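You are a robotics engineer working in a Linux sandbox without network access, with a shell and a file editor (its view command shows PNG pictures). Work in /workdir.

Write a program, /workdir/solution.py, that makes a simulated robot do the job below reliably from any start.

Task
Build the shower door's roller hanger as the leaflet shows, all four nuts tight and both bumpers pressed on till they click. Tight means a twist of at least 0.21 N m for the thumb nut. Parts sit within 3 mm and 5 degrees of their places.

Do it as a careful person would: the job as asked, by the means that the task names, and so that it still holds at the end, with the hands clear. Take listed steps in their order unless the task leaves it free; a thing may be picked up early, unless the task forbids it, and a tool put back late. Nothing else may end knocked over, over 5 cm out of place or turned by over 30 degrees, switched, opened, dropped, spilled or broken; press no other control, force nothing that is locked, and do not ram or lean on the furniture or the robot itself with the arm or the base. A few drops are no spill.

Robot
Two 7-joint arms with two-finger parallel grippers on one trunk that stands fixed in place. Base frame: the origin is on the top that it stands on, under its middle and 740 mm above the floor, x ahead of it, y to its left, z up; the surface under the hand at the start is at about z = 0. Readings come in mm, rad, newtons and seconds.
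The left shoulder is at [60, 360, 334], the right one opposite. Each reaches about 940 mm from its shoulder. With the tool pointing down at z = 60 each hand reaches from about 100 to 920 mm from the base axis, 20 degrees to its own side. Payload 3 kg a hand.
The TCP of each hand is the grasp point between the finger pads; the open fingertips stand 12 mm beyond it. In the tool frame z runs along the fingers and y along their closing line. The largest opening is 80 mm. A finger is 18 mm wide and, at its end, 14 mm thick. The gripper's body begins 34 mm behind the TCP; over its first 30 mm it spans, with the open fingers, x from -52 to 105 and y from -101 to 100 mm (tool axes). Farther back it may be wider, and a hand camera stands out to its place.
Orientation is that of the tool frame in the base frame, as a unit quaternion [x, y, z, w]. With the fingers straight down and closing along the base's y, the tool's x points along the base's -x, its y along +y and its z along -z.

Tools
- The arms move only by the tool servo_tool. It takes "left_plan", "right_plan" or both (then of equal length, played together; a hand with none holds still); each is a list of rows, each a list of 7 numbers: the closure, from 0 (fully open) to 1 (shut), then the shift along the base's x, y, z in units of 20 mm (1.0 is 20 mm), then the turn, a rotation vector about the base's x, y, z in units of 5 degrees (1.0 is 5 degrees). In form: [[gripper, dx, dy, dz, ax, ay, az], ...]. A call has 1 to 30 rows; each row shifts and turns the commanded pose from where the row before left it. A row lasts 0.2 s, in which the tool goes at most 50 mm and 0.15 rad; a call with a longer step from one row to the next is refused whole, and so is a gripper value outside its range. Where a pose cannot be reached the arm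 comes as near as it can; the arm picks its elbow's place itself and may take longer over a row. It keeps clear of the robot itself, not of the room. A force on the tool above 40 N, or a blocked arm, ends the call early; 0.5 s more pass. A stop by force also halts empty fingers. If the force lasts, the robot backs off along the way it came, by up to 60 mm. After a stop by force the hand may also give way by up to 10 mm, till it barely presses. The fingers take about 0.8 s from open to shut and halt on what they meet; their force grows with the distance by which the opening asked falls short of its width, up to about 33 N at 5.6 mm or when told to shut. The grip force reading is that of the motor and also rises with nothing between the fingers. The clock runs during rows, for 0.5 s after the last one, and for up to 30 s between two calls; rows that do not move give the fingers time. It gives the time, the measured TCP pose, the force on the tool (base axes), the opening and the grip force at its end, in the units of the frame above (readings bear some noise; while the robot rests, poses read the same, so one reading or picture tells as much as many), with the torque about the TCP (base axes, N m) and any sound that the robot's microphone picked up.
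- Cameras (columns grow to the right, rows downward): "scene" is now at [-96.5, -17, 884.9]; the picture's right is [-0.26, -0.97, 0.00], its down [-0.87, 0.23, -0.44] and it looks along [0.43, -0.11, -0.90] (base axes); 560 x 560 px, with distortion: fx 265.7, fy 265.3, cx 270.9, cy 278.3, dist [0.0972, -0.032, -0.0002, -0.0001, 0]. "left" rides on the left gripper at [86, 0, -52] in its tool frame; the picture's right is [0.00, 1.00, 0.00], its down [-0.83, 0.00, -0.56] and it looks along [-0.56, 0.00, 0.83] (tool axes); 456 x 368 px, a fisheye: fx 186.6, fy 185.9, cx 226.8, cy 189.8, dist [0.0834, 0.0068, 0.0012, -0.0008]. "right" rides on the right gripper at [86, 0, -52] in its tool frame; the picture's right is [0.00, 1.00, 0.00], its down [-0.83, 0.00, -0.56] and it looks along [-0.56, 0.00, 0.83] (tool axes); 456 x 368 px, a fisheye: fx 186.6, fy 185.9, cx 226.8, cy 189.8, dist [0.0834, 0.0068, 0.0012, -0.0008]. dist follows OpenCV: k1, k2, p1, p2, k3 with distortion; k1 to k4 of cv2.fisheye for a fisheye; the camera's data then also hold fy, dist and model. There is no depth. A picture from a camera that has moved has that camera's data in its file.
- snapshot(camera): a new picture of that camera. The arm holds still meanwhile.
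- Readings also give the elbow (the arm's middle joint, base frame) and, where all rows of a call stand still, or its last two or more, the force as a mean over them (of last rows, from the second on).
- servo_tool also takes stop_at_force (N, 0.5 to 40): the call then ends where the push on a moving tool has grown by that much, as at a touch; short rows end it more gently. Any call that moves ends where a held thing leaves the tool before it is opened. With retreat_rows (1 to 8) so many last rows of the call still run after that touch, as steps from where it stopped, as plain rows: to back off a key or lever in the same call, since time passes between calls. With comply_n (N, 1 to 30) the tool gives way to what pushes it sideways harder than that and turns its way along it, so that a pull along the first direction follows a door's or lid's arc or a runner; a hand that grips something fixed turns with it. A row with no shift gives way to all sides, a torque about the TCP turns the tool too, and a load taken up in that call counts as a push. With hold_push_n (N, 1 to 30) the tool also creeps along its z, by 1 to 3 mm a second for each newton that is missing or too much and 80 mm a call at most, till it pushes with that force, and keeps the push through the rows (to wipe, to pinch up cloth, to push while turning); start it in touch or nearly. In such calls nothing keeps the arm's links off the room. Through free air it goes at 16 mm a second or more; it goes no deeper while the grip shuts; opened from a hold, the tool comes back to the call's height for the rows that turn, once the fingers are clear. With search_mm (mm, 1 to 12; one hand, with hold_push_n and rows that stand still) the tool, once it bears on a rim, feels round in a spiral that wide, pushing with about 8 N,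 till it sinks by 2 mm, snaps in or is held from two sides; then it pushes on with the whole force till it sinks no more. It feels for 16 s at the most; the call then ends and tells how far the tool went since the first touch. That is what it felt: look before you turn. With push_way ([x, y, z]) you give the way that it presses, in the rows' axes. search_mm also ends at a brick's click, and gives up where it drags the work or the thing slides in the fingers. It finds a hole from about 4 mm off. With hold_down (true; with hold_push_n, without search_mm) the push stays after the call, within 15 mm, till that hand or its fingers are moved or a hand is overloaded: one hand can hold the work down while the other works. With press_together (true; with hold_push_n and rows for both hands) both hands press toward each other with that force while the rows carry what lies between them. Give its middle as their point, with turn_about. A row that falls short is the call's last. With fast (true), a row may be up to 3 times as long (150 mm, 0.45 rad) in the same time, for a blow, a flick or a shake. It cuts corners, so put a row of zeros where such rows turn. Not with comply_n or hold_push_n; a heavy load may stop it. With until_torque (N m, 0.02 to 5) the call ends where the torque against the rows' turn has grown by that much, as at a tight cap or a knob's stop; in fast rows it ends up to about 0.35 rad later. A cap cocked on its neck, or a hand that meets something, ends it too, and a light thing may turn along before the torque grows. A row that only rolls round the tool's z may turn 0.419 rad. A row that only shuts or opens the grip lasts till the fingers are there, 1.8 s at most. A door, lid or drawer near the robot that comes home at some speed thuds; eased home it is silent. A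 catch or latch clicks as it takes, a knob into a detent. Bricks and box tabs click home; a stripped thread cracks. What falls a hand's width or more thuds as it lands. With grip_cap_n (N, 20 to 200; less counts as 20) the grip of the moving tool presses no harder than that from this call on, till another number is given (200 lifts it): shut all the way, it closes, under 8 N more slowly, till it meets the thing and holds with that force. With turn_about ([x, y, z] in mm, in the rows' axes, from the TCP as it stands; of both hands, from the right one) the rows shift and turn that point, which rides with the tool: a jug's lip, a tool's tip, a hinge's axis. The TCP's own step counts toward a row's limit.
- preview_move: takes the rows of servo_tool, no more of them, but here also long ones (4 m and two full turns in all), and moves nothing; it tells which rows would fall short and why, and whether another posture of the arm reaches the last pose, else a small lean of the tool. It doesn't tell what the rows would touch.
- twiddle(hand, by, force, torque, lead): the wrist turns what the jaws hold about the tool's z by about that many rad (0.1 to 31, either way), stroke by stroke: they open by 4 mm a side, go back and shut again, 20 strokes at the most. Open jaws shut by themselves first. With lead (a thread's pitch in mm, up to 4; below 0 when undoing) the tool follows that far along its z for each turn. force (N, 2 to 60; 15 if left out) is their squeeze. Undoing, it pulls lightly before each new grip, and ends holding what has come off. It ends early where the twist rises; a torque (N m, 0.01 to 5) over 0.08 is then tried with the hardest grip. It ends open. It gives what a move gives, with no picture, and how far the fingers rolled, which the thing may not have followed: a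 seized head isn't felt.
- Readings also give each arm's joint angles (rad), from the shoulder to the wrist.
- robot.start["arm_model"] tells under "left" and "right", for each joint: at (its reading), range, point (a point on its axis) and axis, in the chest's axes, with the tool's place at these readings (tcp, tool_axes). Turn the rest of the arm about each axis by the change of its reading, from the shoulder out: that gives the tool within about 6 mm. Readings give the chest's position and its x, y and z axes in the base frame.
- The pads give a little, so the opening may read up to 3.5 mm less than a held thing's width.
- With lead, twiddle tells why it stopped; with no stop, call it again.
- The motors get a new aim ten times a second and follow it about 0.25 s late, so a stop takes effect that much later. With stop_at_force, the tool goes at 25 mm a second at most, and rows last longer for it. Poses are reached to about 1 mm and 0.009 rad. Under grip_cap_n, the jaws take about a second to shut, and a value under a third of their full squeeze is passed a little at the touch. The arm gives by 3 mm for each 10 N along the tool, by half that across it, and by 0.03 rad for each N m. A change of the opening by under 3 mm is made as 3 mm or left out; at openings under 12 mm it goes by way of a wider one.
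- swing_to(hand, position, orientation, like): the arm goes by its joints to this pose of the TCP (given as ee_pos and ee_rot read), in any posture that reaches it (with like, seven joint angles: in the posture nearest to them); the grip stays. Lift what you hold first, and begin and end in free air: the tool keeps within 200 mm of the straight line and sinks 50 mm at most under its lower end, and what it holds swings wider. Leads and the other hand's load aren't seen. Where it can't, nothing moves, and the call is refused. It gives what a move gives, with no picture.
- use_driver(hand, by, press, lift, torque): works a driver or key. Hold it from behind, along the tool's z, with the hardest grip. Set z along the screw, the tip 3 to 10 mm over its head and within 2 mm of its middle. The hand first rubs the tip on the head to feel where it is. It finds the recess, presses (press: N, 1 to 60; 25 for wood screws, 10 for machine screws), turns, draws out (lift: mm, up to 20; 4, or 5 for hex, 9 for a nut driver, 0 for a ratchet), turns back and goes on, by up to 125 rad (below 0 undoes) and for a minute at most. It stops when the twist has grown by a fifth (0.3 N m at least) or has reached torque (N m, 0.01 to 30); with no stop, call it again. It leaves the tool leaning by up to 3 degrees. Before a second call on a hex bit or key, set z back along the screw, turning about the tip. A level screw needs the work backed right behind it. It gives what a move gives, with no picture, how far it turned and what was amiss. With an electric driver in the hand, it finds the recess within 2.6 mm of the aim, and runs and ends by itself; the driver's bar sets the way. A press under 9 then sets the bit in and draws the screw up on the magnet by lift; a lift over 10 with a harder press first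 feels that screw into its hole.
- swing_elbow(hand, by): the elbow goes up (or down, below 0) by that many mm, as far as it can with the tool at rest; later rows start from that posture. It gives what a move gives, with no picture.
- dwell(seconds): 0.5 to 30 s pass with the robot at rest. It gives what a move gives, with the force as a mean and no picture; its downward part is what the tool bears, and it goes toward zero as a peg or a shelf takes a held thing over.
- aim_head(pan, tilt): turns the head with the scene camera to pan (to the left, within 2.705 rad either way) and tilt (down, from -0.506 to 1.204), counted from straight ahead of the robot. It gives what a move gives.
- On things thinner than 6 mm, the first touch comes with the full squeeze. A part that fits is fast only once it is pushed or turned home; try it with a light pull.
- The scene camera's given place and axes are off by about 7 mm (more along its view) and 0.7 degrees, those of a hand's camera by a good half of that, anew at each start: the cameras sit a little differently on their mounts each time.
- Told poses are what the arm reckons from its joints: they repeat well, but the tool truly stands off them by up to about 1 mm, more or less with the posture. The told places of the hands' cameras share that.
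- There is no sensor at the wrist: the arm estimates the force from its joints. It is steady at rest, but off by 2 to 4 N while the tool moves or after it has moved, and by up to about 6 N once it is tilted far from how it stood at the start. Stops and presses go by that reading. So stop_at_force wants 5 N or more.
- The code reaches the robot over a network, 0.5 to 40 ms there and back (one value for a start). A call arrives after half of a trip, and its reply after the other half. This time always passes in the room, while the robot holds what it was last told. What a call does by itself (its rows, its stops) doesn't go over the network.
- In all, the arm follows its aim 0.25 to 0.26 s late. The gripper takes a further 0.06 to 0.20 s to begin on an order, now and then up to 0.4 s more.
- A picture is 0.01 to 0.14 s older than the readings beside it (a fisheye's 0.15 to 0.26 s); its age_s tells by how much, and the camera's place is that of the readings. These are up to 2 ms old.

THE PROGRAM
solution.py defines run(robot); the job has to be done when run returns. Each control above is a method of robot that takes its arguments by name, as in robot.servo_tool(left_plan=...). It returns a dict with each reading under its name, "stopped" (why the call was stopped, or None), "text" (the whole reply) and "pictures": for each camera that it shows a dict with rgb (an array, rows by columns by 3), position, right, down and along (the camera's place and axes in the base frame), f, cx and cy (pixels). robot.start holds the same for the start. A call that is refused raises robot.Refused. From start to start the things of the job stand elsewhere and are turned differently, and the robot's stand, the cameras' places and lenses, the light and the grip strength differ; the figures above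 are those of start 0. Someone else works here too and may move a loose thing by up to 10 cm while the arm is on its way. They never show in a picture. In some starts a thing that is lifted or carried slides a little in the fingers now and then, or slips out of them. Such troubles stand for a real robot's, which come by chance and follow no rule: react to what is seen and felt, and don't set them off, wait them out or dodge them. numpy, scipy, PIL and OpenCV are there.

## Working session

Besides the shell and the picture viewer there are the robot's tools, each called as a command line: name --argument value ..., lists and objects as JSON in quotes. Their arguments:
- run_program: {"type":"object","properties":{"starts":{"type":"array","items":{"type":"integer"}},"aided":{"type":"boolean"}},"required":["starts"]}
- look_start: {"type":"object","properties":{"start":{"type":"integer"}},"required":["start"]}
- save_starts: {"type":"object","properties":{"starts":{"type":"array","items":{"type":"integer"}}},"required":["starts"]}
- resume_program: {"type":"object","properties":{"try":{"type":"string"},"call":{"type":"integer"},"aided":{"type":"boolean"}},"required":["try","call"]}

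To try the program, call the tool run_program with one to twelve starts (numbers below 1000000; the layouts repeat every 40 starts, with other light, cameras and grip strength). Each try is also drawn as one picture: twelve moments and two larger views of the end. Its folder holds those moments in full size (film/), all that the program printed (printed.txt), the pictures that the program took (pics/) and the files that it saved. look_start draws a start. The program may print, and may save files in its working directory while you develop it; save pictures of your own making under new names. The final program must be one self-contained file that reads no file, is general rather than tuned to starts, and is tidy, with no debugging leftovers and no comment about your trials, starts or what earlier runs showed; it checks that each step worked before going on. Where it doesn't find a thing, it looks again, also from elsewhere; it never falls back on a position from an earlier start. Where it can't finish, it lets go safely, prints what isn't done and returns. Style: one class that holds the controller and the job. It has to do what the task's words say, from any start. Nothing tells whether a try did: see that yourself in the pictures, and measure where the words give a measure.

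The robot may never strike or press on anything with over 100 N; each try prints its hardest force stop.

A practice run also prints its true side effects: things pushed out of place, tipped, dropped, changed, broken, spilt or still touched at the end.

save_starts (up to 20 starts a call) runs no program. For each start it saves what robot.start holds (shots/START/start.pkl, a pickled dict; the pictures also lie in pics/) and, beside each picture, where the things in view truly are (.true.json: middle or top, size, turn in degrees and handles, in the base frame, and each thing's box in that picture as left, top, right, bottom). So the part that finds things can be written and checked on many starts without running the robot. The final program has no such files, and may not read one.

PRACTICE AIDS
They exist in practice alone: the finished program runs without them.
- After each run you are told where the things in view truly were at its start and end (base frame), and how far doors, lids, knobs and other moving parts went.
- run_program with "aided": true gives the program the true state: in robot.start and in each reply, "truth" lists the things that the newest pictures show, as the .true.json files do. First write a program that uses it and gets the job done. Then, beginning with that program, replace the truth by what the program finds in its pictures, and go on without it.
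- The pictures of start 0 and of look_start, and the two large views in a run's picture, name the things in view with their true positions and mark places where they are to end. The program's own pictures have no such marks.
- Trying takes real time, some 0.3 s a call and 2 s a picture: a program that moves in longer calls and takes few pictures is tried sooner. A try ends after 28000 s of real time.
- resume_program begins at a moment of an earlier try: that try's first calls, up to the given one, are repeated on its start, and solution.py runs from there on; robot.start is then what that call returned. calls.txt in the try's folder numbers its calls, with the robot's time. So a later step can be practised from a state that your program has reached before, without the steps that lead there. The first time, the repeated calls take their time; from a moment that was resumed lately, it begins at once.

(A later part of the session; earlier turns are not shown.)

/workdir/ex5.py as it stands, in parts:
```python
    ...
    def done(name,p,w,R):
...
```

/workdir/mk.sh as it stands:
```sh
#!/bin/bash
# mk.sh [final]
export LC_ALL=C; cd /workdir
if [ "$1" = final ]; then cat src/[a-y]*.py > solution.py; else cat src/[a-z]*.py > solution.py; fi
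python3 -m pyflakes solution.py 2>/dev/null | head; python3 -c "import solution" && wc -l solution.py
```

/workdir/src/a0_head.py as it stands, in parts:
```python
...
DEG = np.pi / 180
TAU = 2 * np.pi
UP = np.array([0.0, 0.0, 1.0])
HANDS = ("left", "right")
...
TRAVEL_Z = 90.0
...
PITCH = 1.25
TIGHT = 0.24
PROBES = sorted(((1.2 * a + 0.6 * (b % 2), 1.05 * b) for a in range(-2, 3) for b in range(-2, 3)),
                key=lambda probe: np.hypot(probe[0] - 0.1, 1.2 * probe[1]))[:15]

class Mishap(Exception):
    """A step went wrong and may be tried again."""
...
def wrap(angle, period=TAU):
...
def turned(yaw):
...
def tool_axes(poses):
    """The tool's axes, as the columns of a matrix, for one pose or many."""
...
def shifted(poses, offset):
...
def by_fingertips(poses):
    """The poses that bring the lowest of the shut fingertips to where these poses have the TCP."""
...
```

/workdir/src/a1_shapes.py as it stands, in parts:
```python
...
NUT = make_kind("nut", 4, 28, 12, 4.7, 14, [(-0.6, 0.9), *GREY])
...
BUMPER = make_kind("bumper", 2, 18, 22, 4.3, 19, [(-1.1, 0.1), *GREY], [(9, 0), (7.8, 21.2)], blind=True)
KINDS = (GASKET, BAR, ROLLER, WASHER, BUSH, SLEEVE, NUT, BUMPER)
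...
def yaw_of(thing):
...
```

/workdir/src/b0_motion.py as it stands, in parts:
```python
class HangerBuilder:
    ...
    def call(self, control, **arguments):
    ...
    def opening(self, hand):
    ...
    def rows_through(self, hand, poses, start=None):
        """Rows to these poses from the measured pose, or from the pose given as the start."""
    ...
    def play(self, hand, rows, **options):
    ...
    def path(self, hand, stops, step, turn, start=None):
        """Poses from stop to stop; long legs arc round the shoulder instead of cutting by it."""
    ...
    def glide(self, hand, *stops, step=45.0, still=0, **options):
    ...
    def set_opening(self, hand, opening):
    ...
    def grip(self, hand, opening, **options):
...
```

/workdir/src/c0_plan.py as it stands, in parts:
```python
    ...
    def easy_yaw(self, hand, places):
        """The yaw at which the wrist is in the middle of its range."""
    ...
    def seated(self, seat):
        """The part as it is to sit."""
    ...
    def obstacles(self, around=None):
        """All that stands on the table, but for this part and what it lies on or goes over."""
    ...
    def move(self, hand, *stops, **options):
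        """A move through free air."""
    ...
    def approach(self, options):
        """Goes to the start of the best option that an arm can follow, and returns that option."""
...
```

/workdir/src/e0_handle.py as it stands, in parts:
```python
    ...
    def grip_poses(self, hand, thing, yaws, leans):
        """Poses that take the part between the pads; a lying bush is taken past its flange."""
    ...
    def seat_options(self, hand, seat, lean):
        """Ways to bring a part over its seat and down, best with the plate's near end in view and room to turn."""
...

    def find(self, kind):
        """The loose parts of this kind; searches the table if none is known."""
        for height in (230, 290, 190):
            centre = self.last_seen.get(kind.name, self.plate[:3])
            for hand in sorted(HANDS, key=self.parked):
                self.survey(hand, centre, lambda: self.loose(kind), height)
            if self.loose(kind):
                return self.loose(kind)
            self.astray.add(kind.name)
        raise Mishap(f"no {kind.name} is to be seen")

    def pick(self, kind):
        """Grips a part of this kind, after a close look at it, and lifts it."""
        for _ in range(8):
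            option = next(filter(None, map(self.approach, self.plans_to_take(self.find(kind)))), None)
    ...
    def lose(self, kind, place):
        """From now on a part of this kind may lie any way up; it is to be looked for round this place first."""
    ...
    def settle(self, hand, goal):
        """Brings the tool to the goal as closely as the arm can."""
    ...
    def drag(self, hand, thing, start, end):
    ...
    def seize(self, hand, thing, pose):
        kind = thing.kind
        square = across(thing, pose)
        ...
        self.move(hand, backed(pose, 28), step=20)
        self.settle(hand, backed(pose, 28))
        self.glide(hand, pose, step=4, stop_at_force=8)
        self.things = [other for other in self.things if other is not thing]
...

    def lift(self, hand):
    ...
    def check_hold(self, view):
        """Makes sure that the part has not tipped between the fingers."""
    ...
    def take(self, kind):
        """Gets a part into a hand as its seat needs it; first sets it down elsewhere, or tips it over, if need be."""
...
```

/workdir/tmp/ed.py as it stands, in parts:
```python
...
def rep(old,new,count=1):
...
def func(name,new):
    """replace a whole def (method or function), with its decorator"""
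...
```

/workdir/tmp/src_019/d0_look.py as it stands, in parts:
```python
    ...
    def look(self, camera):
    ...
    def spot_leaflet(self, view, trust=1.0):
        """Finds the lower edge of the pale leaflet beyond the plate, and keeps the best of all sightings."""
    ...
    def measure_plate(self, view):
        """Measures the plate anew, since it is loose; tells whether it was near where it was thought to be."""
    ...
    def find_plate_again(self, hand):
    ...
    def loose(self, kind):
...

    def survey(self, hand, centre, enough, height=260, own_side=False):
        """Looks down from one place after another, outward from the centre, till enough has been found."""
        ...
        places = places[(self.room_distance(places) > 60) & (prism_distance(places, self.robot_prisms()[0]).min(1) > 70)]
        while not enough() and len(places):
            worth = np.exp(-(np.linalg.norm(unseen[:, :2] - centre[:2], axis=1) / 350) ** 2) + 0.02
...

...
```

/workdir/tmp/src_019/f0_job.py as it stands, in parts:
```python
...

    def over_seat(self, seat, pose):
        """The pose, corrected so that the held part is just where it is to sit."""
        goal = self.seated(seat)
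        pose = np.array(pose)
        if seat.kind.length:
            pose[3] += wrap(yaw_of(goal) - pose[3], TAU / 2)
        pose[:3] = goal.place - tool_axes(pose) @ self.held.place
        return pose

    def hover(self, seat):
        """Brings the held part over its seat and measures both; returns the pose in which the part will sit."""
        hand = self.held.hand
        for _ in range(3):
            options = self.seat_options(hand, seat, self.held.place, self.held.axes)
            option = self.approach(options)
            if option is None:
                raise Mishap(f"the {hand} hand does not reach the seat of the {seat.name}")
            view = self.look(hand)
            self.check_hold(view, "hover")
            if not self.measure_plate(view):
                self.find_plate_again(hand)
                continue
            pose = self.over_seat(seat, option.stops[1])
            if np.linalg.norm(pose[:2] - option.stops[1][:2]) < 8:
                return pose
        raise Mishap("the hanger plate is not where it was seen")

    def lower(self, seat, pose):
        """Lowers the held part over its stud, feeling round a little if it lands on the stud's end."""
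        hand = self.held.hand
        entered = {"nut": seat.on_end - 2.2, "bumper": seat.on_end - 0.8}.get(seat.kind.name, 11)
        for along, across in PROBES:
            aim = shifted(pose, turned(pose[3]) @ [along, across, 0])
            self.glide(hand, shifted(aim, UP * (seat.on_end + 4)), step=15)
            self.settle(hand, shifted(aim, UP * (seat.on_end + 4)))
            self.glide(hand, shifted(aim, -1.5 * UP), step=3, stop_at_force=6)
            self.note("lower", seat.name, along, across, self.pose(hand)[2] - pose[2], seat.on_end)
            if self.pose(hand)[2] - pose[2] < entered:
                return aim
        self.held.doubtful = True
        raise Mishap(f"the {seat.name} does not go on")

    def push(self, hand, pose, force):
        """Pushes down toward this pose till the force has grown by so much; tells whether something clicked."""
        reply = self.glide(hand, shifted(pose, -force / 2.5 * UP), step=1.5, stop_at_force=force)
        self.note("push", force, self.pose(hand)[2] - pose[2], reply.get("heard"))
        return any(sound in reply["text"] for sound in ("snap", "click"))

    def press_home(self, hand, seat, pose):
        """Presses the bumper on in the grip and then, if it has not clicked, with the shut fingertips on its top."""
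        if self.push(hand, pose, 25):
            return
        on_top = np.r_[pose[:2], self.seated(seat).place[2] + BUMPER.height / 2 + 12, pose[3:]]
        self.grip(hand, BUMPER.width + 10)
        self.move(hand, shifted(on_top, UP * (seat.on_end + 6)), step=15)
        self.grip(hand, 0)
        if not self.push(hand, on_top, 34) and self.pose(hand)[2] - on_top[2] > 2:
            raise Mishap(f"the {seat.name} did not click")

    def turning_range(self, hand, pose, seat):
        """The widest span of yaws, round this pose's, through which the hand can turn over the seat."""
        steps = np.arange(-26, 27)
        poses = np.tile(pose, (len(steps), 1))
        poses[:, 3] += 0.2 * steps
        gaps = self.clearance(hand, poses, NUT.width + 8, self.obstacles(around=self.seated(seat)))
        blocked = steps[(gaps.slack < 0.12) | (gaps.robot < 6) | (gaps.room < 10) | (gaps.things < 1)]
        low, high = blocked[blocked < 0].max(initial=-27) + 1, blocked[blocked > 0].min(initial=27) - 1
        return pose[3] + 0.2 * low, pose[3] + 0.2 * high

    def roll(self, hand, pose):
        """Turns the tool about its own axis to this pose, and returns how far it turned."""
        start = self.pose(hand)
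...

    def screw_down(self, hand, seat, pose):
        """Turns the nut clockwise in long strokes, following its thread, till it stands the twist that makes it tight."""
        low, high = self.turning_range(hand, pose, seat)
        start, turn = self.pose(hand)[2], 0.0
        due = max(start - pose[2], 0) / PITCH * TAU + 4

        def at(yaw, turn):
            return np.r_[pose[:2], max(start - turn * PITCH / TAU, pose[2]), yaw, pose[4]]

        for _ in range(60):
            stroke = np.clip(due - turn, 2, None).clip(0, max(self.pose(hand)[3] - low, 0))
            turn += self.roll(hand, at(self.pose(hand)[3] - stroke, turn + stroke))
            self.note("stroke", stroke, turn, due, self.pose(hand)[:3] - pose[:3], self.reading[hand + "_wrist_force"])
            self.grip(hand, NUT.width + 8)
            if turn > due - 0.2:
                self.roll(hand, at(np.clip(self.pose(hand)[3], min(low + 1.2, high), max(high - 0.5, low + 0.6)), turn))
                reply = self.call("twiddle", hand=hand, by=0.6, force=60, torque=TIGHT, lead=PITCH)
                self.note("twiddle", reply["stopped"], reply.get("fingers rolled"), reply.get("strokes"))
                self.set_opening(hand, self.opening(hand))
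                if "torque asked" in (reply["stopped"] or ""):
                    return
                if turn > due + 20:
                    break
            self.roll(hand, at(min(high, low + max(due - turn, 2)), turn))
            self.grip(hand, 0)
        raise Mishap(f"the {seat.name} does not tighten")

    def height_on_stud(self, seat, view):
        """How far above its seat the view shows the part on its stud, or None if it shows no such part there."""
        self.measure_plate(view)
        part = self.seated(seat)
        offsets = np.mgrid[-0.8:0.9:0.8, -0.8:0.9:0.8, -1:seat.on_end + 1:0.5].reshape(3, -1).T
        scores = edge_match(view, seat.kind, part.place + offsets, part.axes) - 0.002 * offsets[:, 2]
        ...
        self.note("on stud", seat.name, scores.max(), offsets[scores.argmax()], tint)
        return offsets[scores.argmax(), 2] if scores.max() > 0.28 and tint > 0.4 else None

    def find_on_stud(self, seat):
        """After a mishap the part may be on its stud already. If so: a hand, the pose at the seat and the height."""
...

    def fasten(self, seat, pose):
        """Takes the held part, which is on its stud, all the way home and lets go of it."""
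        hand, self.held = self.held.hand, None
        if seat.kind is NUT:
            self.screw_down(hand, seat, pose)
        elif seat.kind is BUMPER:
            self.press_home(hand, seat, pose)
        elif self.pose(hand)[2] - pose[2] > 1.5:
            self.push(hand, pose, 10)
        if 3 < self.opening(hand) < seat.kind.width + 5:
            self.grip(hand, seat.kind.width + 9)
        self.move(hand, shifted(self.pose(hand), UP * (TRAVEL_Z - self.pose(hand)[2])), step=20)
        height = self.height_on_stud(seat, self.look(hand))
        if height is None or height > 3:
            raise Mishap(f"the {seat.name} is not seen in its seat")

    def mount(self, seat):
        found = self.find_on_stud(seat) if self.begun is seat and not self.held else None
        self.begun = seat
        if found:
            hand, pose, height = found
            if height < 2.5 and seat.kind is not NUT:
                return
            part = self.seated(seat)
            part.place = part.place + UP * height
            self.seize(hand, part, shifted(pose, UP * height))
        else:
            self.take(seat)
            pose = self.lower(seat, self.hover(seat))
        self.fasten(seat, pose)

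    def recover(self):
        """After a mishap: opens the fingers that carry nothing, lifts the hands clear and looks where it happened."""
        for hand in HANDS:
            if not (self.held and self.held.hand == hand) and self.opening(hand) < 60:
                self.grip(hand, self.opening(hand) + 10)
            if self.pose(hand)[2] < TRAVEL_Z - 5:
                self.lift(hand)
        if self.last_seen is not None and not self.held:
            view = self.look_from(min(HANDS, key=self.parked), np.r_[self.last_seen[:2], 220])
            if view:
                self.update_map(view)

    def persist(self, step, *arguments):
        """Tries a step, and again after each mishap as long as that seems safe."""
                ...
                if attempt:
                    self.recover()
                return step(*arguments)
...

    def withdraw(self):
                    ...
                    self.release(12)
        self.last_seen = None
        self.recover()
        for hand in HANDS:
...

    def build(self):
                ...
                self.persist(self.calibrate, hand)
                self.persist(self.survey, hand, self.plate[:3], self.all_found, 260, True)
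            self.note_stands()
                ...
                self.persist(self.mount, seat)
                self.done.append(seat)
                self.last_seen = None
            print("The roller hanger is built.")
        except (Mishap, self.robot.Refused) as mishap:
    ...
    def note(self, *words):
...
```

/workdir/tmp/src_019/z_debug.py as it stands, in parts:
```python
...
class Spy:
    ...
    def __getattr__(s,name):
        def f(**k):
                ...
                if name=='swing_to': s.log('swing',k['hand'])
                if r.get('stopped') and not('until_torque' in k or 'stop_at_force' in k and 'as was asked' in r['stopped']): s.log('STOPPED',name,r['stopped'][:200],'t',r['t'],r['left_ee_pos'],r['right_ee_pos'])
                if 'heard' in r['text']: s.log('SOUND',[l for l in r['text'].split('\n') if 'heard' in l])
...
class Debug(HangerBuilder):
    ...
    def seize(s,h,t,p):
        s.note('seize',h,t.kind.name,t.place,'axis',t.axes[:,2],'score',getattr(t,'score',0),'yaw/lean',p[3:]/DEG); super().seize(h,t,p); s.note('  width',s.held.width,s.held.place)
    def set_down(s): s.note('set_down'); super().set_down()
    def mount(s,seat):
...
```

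```bash
cd /workdir; python3 - <<'E'
import sys; sys.path.insert(0,'tmp')
from ed import *
func("find",'''
    def find(self, kind):
        """The loose parts of this kind. Looks round for one that was lost, and searches the table if none is known."""
        centre = self.last_seen.get(kind.name, self.plate[:3])
        if kind.name in self.last_seen:
            self.survey(min(HANDS, key=self.parked), centre, lambda: not self.missing(kind), 220, looks=2)
        for height in (230, 290, 190):
            for hand in sorted(HANDS, key=self.parked):
                self.survey(hand, centre, lambda: self.loose(kind), height)
            if self.loose(kind):
                return self.loose(kind)
            self.astray.add(kind.name)
        raise Mishap(f"no {kind.name} is to be seen")
''')
func("all_found",'''
    def missing(self, kind):
        return len(self.loose(kind)) + sum(seat.kind is kind for seat in self.done) < kind.count

    def all_found(self):
        return not any(map(self.missing, KINDS))
''')
rep("height=260, own_side=False):","height=260, own_side=False, looks=60):")
rep("while not enough() and len(places):","while not enough() and len(places) and looks:")
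rep("""            if view:
                self.spot_leaflet(view)
""","""            if view:
                looks -= 1
                self.spot_leaflet(view)
""")
s=open('src/f0_job.py').read()
func("over_seat",'''
    def over_seat(self, seat, pose):
        """The pose, corrected so that the held part is just where it is to sit."""
        goal = self.seated(seat)
        pose = np.array(pose)
        if seat.kind.length:
            pose[3] += wrap(yaw_of(goal) - pose[3], TAU / 2)
        pose[:3] = goal.place - tool_axes(pose) @ self.held.place
        return pose

    def face_seat(self, seat, hands):
        """Brings a hand over the seat and measures the plate from there; returns the option taken and the view."""
        for _ in range(3):
            option = self.approach([option for hand in hands for option in self.seat_options(hand, seat, self.seat_lean)])
            if option is None:
                raise Mishap(f"the hand does not get to the seat of the {seat.name}")
            view, expected = self.look(option.hand), self.seated(seat).place
            if self.held:
                self.check_hold(view)
            if not self.measure_plate(view):
                self.find_plate_again(option.hand)
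            elif np.linalg.norm(self.seated(seat).place - expected) < 8:
                return option, view
        raise Mishap("the hanger plate is not where it was seen")
''')
func("hover","")
func("find_on_stud","")
func("lower",'''
    def lower(self, seat, pose):
        """Lowers the held part over its stud, feeling round a little if it lands on the stud's end."""
        hand, kind = self.held.hand, seat.kind
        entered = seat.on_end - 2.2 if kind is NUT else 5 if kind is BUMPER else 11
        last = 1.5 if kind.length else 0.5
        for along, across in PROBES:
            aim = shifted(pose, turned(pose[3]) @ [along, across, 0])
            self.glide(hand, shifted(aim, UP * (seat.on_end + 4)), step=15)
            self.settle(hand, shifted(aim, UP * (seat.on_end + 4)))
            self.glide(hand, shifted(aim, last * UP), step=3, stop_at_force=6)
            self.note("lower", seat.name, along, across, self.pose(hand)[2] - pose[2], seat.on_end)
            if self.pose(hand)[2] - pose[2] < entered:
                if kind is not NUT and self.pose(hand)[2] - pose[2] > last + 1.5:
                    self.glide(hand, shifted(aim, last * UP), step=1.5, stop_at_force=10)
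                return aim
        self.held.doubtful = True
        raise Mishap(f"the {seat.name} does not go on")
'''.replace("along, across","along, aside"))
func("press_home",'''
    def press_home(self, hand, seat, pose):
        """Presses the bumper on in the grip and then, if it has not clicked, with the shut fingertips on its top."""
        if self.push(hand, pose, 25):
            return
        on_top = by_fingertips(np.r_[self.seated(seat).place + UP * BUMPER.height / 2, pose[3:]])
        self.grip(hand, BUMPER.width + 10)
        self.move(hand, shifted(pose, UP * (seat.on_end + 22)), shifted(on_top, UP * (seat.on_end + 6)), step=15)
        self.grip(hand, 0)
        if not self.push(hand, on_top, 34) and self.pose(hand)[2] - on_top[2] > 1:
            raise Mishap(f"the {seat.name} did not click")
''')
func("turning_range",'''
    def turning_range(self, hand, pose, seat):
        """The widest span of yaws, round this pose's, through which the hand can turn over the seat."""
        steps = np.arange(-28, 29)
        poses = pose + np.outer(0.2 * steps, [0, 0, 0, 1, 0])
        costs = self.costs(hand, poses[:, None], NUT.width + 8, self.obstacles(around=self.seated(seat)), daring=5.0)
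        blocked = steps[np.isinf(costs) | (np.abs(poses[:, 3] - self.easy_yaw(hand, pose)) > 2.75)]
        low, high = blocked[blocked < 0].max(initial=-29) + 1, blocked[blocked > 0].min(initial=29) - 1
        if high - low < 4:
            raise Mishap(f"there is no room to turn the {seat.name}")
        return pose[3] + 0.2 * low, pose[3] + 0.2 * high
''')
func("roll",'''
    def roll(self, hand, start, end):
        """Turns the tool about its own axis as from one pose to the other, and returns how far it turned."""
        before = self.pose(hand)[3]
        count = max(1, int(np.ceil(abs(end[3] - start[3]) / 0.4)))
        self.play(hand, self.rows_through(hand, np.linspace(start, end, count + 1)[1:], start))
        return abs(self.pose(hand)[3] - before)
''')
func("screw_down",'''
    def screw_down(self, hand, seat, pose):
        """Turns the nut clockwise in long strokes, following its thread, till it stands the twist that makes it tight."""
        low, high = self.turning_range(hand, pose, seat)
        start, turn = self.pose(hand)[2], 0.0
        due = max(start - pose[2], 0) / PITCH * TAU + 4

        def at(yaw, turn):
            return np.r_[pose[:2], max(start - turn * PITCH / TAU, pose[2]), yaw, pose[4]]

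        for _ in range(80):
            if self.opening(hand) < NUT.width - 5:
                break
            yaw = self.pose(hand)[3]
            stroke = min(max(due - turn, 2), max(yaw - low, 0))
            turn += self.roll(hand, at(yaw, turn), at(yaw - stroke, turn + stroke))
            self.note("stroke", stroke, turn, due, self.pose(hand)[:3] - pose[:3], self.reading[hand + "_wrist_force"])
            self.grip(hand, NUT.width + 8)
            if turn > due - 0.2:
                yaw = np.clip(self.pose(hand)[3], min(low + 1.2, high), max(high - 0.5, low + 0.6))
                self.roll(hand, self.pose(hand), at(yaw, turn))
                reply = self.call("twiddle", hand=hand, by=0.6, force=60, torque=TIGHT, lead=PITCH)
                self.note("twiddle", reply["stopped"], reply.get("fingers rolled"), reply.get("strokes"))
                self.set_opening(hand, self.opening(hand))
                if "torque asked" in (reply["stopped"] or ""):
                    return
                if turn > due + 20 or self.opening(hand) < NUT.width - 5:
                    break
            self.roll(hand, self.pose(hand), at(min(high, low + max(due - turn, 2)), turn))
            self.grip(hand, 0)
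        raise Mishap(f"the {seat.name} does not tighten")
''')
rep("""        self.measure_plate(view)
        part = self.seated(seat)
        offsets""","""        part = self.seated(seat)
        offsets""")
rep("scores.max() > 0.28 and tint > 0.4","scores.max() > 0.3 and tint > 0.4")
func("fasten",'''
    def fasten(self, seat, pose):
        """Takes the held part, which is on its stud, all the way home, lets go of it and makes sure that it sits there."""
        hand, self.held = self.held.hand, None
        if seat.kind is NUT:
            self.screw_down(hand, seat, pose)
        elif seat.kind is BUMPER:
            self.press_home(hand, seat, pose)
        if 3 < self.opening(hand) < seat.kind.width + 5:
            self.grip(hand, seat.kind.width + 9)
        self.move(hand, shifted(self.pose(hand), UP * (TRAVEL_Z - self.pose(hand)[2])), step=20)
        view = self.look(hand)
        self.measure_plate(view)
        height = self.height_on_stud(seat, view)
        if height is None or height > SEEN_SEATED:
            raise Mishap(f"the {seat.name} is not seen in its seat")

    def resume(self, seat):
        """After a mishap the part may be on its stud already: finishes it if so, and tells whether it was."""
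        for _ in range(2):
            option, view = self.face_seat(seat, self.seat_hands)
            height, part = self.height_on_stud(seat, view), self.seated(seat)
            if height is None:
                continue
            if height > SEEN_SEATED or seat.kind in (NUT, BUMPER):
                pose = self.grip_poses(option.hand, part, option.stops[1, 3:4], [self.seat_lean])[0]
                part.place = part.place + UP * height
                self.seize(option.hand, part, shifted(pose, UP * height))
                if seat.kind not in (NUT, BUMPER):
                    self.glide(option.hand, shifted(pose, UP), step=1.5, stop_at_force=10)
                self.fasten(seat, pose)
            return True
        self.begun = None
        self.lose(seat.kind, self.seated(seat).place)
        return False
''')
func("mount",'''
    def mount(self, seat):
        self.choose_hands(seat)
        if self.begun is seat and not self.held and self.resume(seat):
            return
        self.take(seat.kind)
        option, _ = self.face_seat(seat, [self.held.hand])
        self.begun = seat
        self.fasten(seat, self.lower(seat, self.over_seat(seat, option.stops[1])))
''')
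func("recover",'''
    def recover(self):
        """After a mishap: opens the fingers that carry nothing and lifts the hands clear."""
        for hand in HANDS:
            if not (self.held and self.held.hand == hand) and self.opening(hand) < 60:
                self.grip(hand, self.opening(hand) + 10)
            if self.pose(hand)[2] < TRAVEL_Z - 5:
                self.lift(hand)
''')
rep("""        self.last_seen = None
        self.recover()""","""        self.recover()""")
rep("""                self.done.append(seat)
                self.last_seen = None
""","""                self.done.append(seat)
""")
rep("TIGHT = 0.24\n","TIGHT = 0.24\nSEEN_SEATED = 4.5\n")
rep("""        self.glide(hand, pose, step=4, stop_at_force=8)""","""        self.glide(hand, pose, step=4, stop_at_force=8)""")
rep("s.note('  width',s.held.width,s.held.place)","s.note('  width',s.opening(h),s.held.place)")
rep("""    def set_down(s):""","""    def drag(s,h,t,a,b): s.note('drag',h,t.kind.name,a,b); super().drag(h,t,a,b)
    def choose_hands(s,seat): super().choose_hands(seat); (len(s.seat_hands)<2 or s.seat_lean) and s.note('  hands',s.seat_hands,s.seat_lean/DEG)
    def set_down(s):""")
rep("'t',r['t'],r['left_ee_pos'],r['right_ee_pos'])","'t',r['t'],*([r[h+k] for h in HANDS for k in ('_ee_pos','_wrist_force','_elbow')] if name!='twiddle' else []))")
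rep("r['stopped'][:200]","r['stopped'][:100]")
E
./mk.sh; grep -n "\.width\b" src/*.py | grep held; grep -n "LEAN_RANGE\|hands_for\|last_seen" src/*.py
```

```text
1606 solution.py
src/b0_motion.py:28:        self.last_seen = {}
src/e0_handle.py:92:        centre = self.last_seen.get(kind.name, self.plate[:3])
src/e0_handle.py:93:        if kind.name in self.last_seen:
src/e0_handle.py:130:        self.last_seen[kind.name] = place
```

```bash
cd /workdir && cat mk.sh && wc -l src/*.py && cat src/a0_head.py src/a1_shapes.py
```

```text
#!/bin/bash
# mk.sh [final]
export LC_ALL=C; cd /workdir
if [ "$1" = final ]; then cat src/[a-y]*.py > solution.py; else cat src/[a-z]*.py > solution.py; fi
python3 -m pyflakes solution.py 2>/dev/null | head; python3 -c "import solution" && wc -l solution.py
  131 src/a0_head.py
  111 src/a1_shapes.py
  216 src/a2_vision.py
  212 src/b0_motion.py
  153 src/c0_plan.py
  225 src/d0_look.py
  272 src/e0_handle.py
  227 src/f0_job.py
    2 src/y0_run.py
   57 src/z_debug.py
 1606 total
"""Builds the shower door's roller hanger: bushes, rollers, washers and nuts on the axle studs;
gasket, sleeves, clamp bar and nuts on the clamp studs; a bumper on each pin.

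Lengths are in mm and angles in rad. A tool pose is (x, y, z, yaw, lean): the fingers close along
a level line that yaw turns about the vertical, and lean tips the tool about that line (above 0:
the hand camera goes up). Yaw is not wrapped, so it also tells how far the wrist is wound.
"""
from types import SimpleNamespace

import cv2
import numpy as np
from scipy.optimize import least_squares
from scipy.spatial.transform import Rotation

DEG = np.pi / 180
TAU = 2 * np.pi
UP = np.array([0.0, 0.0, 1.0])
HANDS = ("left", "right")
OTHER = {"left": "right", "right": "left"}
CAMERA_AT = np.array([86.0, 0.0, -52.0])

PLATE = SimpleNamespace(half=(56.0, 120.0), corner=14.5, top=8.0, under=3.5)
LEAFLET = SimpleNamespace(half=(97.0, 210.0), top=266.0, foot=9.0, slope=58.4 * DEG)
LEVEL = np.eye(3)[:2]
UPSIDE_DOWN = np.diag([-1.0, 1.0, -1.0])
LEANS = np.array([-32, -25, -12, 0, 15, 30, 42, 50]) * DEG
STEEP_LEANS = np.array([-32, -25, 42, 50, 55]) * DEG
TRAVEL_Z = 90.0
LOOK_BACK = 45.0
PITCH = 1.25
TIGHT = 0.24
SEEN_SEATED = 4.5
PROBES = sorted(((1.2 * a + 0.6 * (b % 2), 1.05 * b) for a in range(-2, 3) for b in range(-2, 3)),
                key=lambda probe: np.hypot(probe[0] - 0.1, 1.2 * probe[1]))[:15]


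class Mishap(Exception):
    """A step went wrong and may be tried again."""


# ---------------------------------------------------------------------- geometry

def unit(v):
    return v / np.maximum(np.linalg.norm(v, axis=-1, keepdims=True), 1e-9)


def wrap(angle, period=TAU):
    return (angle + period / 2) % period - period / 2


def heading(yaw):
    return np.array([np.cos(yaw), np.sin(yaw), 0.0])


def turned(yaw):
    return Rotation.from_rotvec(yaw * UP).as_matrix()


def tipped(angle):
    return Rotation.from_rotvec([0, angle, 0]).as_matrix()


def tool_axes(poses):
    """The tool's axes, as the columns of a matrix, for one pose or many."""
    poses = np.asarray(poses, float)
    cy, sy, cl, sl = np.cos(poses[..., 3]), np.sin(poses[..., 3]), np.cos(poses[..., 4]), np.sin(poses[..., 4])
    x = np.stack([-cy * cl, -sy * cl, sl], -1)
    y = np.stack([-sy, cy, 0 * cy], -1)
    return np.stack([x, y, np.cross(x, y)], -1)


def shifted(poses, offset):
    poses = np.array(poses, float)
    poses[..., :3] += offset
    return poses


def backed(poses, distance):
    return shifted(poses, -tool_axes(poses)[..., 2] * np.asarray(distance)[..., None])


def raised(poses, height):
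    """Backed along the fingers till the TCP is at least that high."""
    poses = np.asarray(poses, float)
    return backed(poses, np.maximum(height - poses[..., 2], 0) / np.cos(poses[..., 4]))


def prism(place, yaw, half, radius, top):
    """An upright obstacle: a rectangle of these half sizes, grown by the radius."""
    return np.array([place[0], place[1], yaw, half[0], half[1], radius, top], float)


def prism_distance(points, prisms):
    """From each point to each prism; the prisms' index comes last."""
    x, y, yaw, half_x, half_y, radius, top = np.asarray(prisms, float).reshape(-1, 7).T
    dx, dy = points[..., :1] - x, points[..., 1:2] - y
    along = np.maximum(np.abs(dx * np.cos(yaw) + dy * np.sin(yaw)) - half_x, 0)
    across = np.maximum(np.abs(dy * np.cos(yaw) - dx * np.sin(yaw)) - half_y, 0)
    side, above = np.hypot(along, across) - radius, points[..., 2:] - top
    return np.hypot(np.maximum(side, 0), np.maximum(above, 0)) + np.minimum(np.maximum(side, above), 0)


def hand_spheres(opening):
    """Spheres (x, y, z, radius) in the tool frame that fill the fingers, hand, camera and wrist."""
    pad = opening / 2
    half = [(x, pad + y, 9, 3) for x in (-6, 0, 6) for y in (3, 11)]
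    half += [(0, pad + 9, -1, 9), (0, pad + 12, -13, 11), (0, pad + 15, -25, 12)]
    half += [(x, y, -50, 16) for x in (-10, 10) for y in (14, 38, 62, 85)]
    half += [(0, y, -80, 29) for y in (15, 45, 73)]
    half += [(-44, y, z, 9) for y in (7, 22) for z in (-54, -80)]
    whole = half + [(x, -y, z, r) for x, y, z, r in half]
    whole += [(92, 0, -64, 19), (60, 0, -82, 9), (45, 45, -135, 28), (0, 0, -145, 46), (0, 0, -190, 48), (0, 0, -235, 50)]
    return np.array(whole, float)


def lowest_tcp(lean):
    """The TCP's height above a surface that the fingertips just clear."""
    return 13.2 * np.cos(lean) + 9.8 * np.abs(np.sin(lean))


def by_fingertips(poses):
    """The poses that bring the lowest of the shut fingertips to where these poses have the TCP."""
    poses = np.asarray(poses, float)
    return shifted(backed(poses, 12), 9 * np.sign(poses[..., 4:]) * tool_axes(poses)[..., 0])


def hand_side(poses):
    """The level direction from the fingertips to a leaning hand."""
    return np.sign(poses[:, 4:]) * np.c_[np.cos(poses[:, 3]), np.sin(poses[:, 3]), np.zeros(len(poses))]


# ---------------------------------------------------------------------- the parts and their seats

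def rim(half, corner, spacing):
    """Points round a rectangle with rounded corners (or a circle), and their outward normals."""
    inner = np.array(half) - corner
    count = 4 * int(np.ceil(max(corner * TAU / spacing, 16) / 4)) if corner else 0
    normals = [heading(TAU * (k + 0.5) / count)[:2] for k in range(count)]
    points = [np.sign(normal) * inner + corner * normal for normal in normals]
    for normal in np.array([[1, 0], [-1, 0], [0, 1], [0, -1]]):
        count = int(2 * inner @ np.abs(normal[::-1]) / spacing)
        points += [normal * half + normal[::-1] * inner * (2 * (k + 0.5) / count - 1) for k in range(count)]
        normals += [normal] * count
    return np.c_[points, np.zeros(len(points))], np.c_[normals, np.zeros(len(normals))]


def circle(radius):
    return rim((radius, radius), radius, 3.0)


def make_kind(name, count, width, height, hole, grip, tint, rings=None, hub=None, length=0, blind=False, store=0.0):
    """A kind of part, with its edges about its middle; z runs along its bore and x along a strip.

    grip: the TCP's height above its bottom. tint: ranges of brightness, warmth and redness against the table's.
    rings: (radius, height) of its round edges if it is no plain cylinder. store: how high it lies at first."""
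    half = (length / 2 or width / 2, width / 2)
    holes_at = (-45, 45) if length else (0,)
    rings, edges = np.array(rings or [(width / 2, 0), (width / 2, height)], float), []
    taper = np.arctan2(rings[-2, 0] - rings[-1, 0], rings[-1, 1] - rings[-2, 1])
    for radius, z in rings:
        points, normals = rim(half, 0, 4.0) if length else circle(radius)
        edges.append((points + UP * z, normals, normals, np.full(len(points), 1 if z else -1)))
    for radius in filter(None, (hole, hub)):
        points, normals = circle(radius)
        edges += [(points + [x, 0, z], normals, 0 * normals, np.full(len(points), 1 if z else -1))
                  for x in holes_at for z in ((0,) if blind else (0, height))]
    points, outward, sides, ends = map(np.concatenate, zip(*edges))
    flanks = [(side * width / 2, z - height / 2) for z in np.arange(3, height - 2, 2.5) for side in (1, -1) if not length]
    return SimpleNamespace(name=name, count=count, width=width, height=height, hole=hole, grip=grip, store=store,
                           tint=np.array(tint).T, length=length, holes_at=holes_at, blind=blind, one_way=bool(taper > 0),
                           radius=rings[:, 0].max(), rings=rings - [0, height / 2], on_side=tipped(TAU / 4 + taper),
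                           points=points - UP * height / 2, tangents=np.cross(UP, outward), sides=sides, ends=ends,
                           flanks=np.array(flanks).reshape(-1, 2))


GREY = [(-0.4, -0.07), (-0.16, 0.02)]
BUSH = make_kind("bush", 2, 15, 20, 4.6, 20, [(-1.2, 0.7), (0.22, 1.3), (-0.03, 0.3)], [(11, 0), (11, 3), (7.5, 20)])
ROLLER = make_kind("roller", 2, 50, 16, 8, 14, [(-0.15, 0.9), *GREY], hub=13)
WASHER = make_kind("washer", 2, 27, 5, 4.5, 12.5, [(-2.6, -0.55), (-0.4, 0.15), (-0.15, 0.12)], store=18)
NUT = make_kind("nut", 4, 28, 12, 4.7, 14, [(-0.6, 0.9), *GREY])
GASKET = make_kind("gasket", 1, 32, 4, 5, 11.5, [(-1.0, 0.3), (0.45, 1.4), (0.3, 0.9)], length=140, store=12)
SLEEVE = make_kind("sleeve", 2, 18, 10, 4.6, 13, [(-1.3, 0.3), (-1.5, -0.4), (-0.8, -0.17)])
BAR = make_kind("clamp bar", 1, 32, 6, 5, 12, [(-0.7, 0.8), *GREY], length=140, store=12)
BUMPER = make_kind("bumper", 2, 18, 22, 4.3, 19, [(-1.1, 0.1), *GREY], [(9, 0), (7.8, 21.2)], blind=True)
KINDS = (GASKET, BAR, ROLLER, WASHER, BUSH, SLEEVE, NUT, BUMPER)

AXLE_STUD, CLAMP_STUD, PIN = (26, 70, 44), (-33, 45, 39), (-33, 103, 18)
LEAFLET_STEPS = [(BUSH, AXLE_STUD, 8), (ROLLER, AXLE_STUD, 11), (WASHER, AXLE_STUD, 28), (NUT, AXLE_STUD, 33),
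                 (GASKET, CLAMP_STUD, 8), (SLEEVE, CLAMP_STUD, 12), (BAR, CLAMP_STUD, 22), (NUT, CLAMP_STUD, 28),
                 (BUMPER, PIN, 8)]
SEATS = [SimpleNamespace(kind=kind, middle=np.array([x, side * y, bottom + kind.height / 2]), on_end=top - bottom,
                         name={1: "left ", 0: "", -1: "right "}[side] + kind.name
                         + {AXLE_STUD: " (axle stud)", CLAMP_STUD: " (clamp studs)", PIN: ""}[x, y, top])
         for kind, (x, y, top), bottom in LEAFLET_STEPS for side in ((0,) if kind.length else (1, -1))]


def standing(thing):
    return abs(thing.axes[2, 2]) > 0.7


def upright(thing):
    return standing(thing) and (thing.axes[2, 2] > 0 or not thing.kind.one_way)


def half_height(kind, axes):
    """How far the part reaches below its middle when it is turned like this."""
    steep = axes[..., 2, 2:]
    return np.max(np.sqrt(np.maximum(1 - steep ** 2, 0)) * (kind.length / 2 or kind.rings[:, 0]) - steep * kind.rings[:, 1], -1)


def yaw_of(thing):
    x, y, _ = thing.axes[:, 0 if standing(thing) else 2]
    return np.arctan2(y, x)


def across(thing, poses):
    """Whether the fingers close square to the part's bore in these poses."""
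    return np.abs(tool_axes(poses)[..., 1] @ thing.axes[:, 2]) < 0.2


def widest(thing):
    """The most that can lie between fingers that close on the part."""
    kind = thing.kind
    return kind.width if upright(thing) else 2 * kind.radius if standing(thing) else np.hypot(2 * kind.radius, kind.height)


def prism_of(thing):
    kind, top = thing.kind, thing.place[2] + half_height(thing.kind, -thing.axes)
    if kind.length:
        return prism(thing.place, yaw_of(thing), (kind.length / 2, kind.width / 2), 0, top)
    if standing(thing):
        return prism(thing.place, 0, (0, 0), kind.radius, top)
    return prism(thing.place, yaw_of(thing), (kind.height / 2, kind.radius), 0, top)


def spheres_of(thing):
    """Spheres that cover the part."""
    along = np.linspace(-60, 60, 7) if thing.kind.length else np.zeros(1)
    radius = np.hypot(thing.kind.radius, thing.kind.height / 2) + 2
    return np.c_[thing.place + np.outer(along, thing.axes[:, 0]), np.full(len(along), radius)]
```

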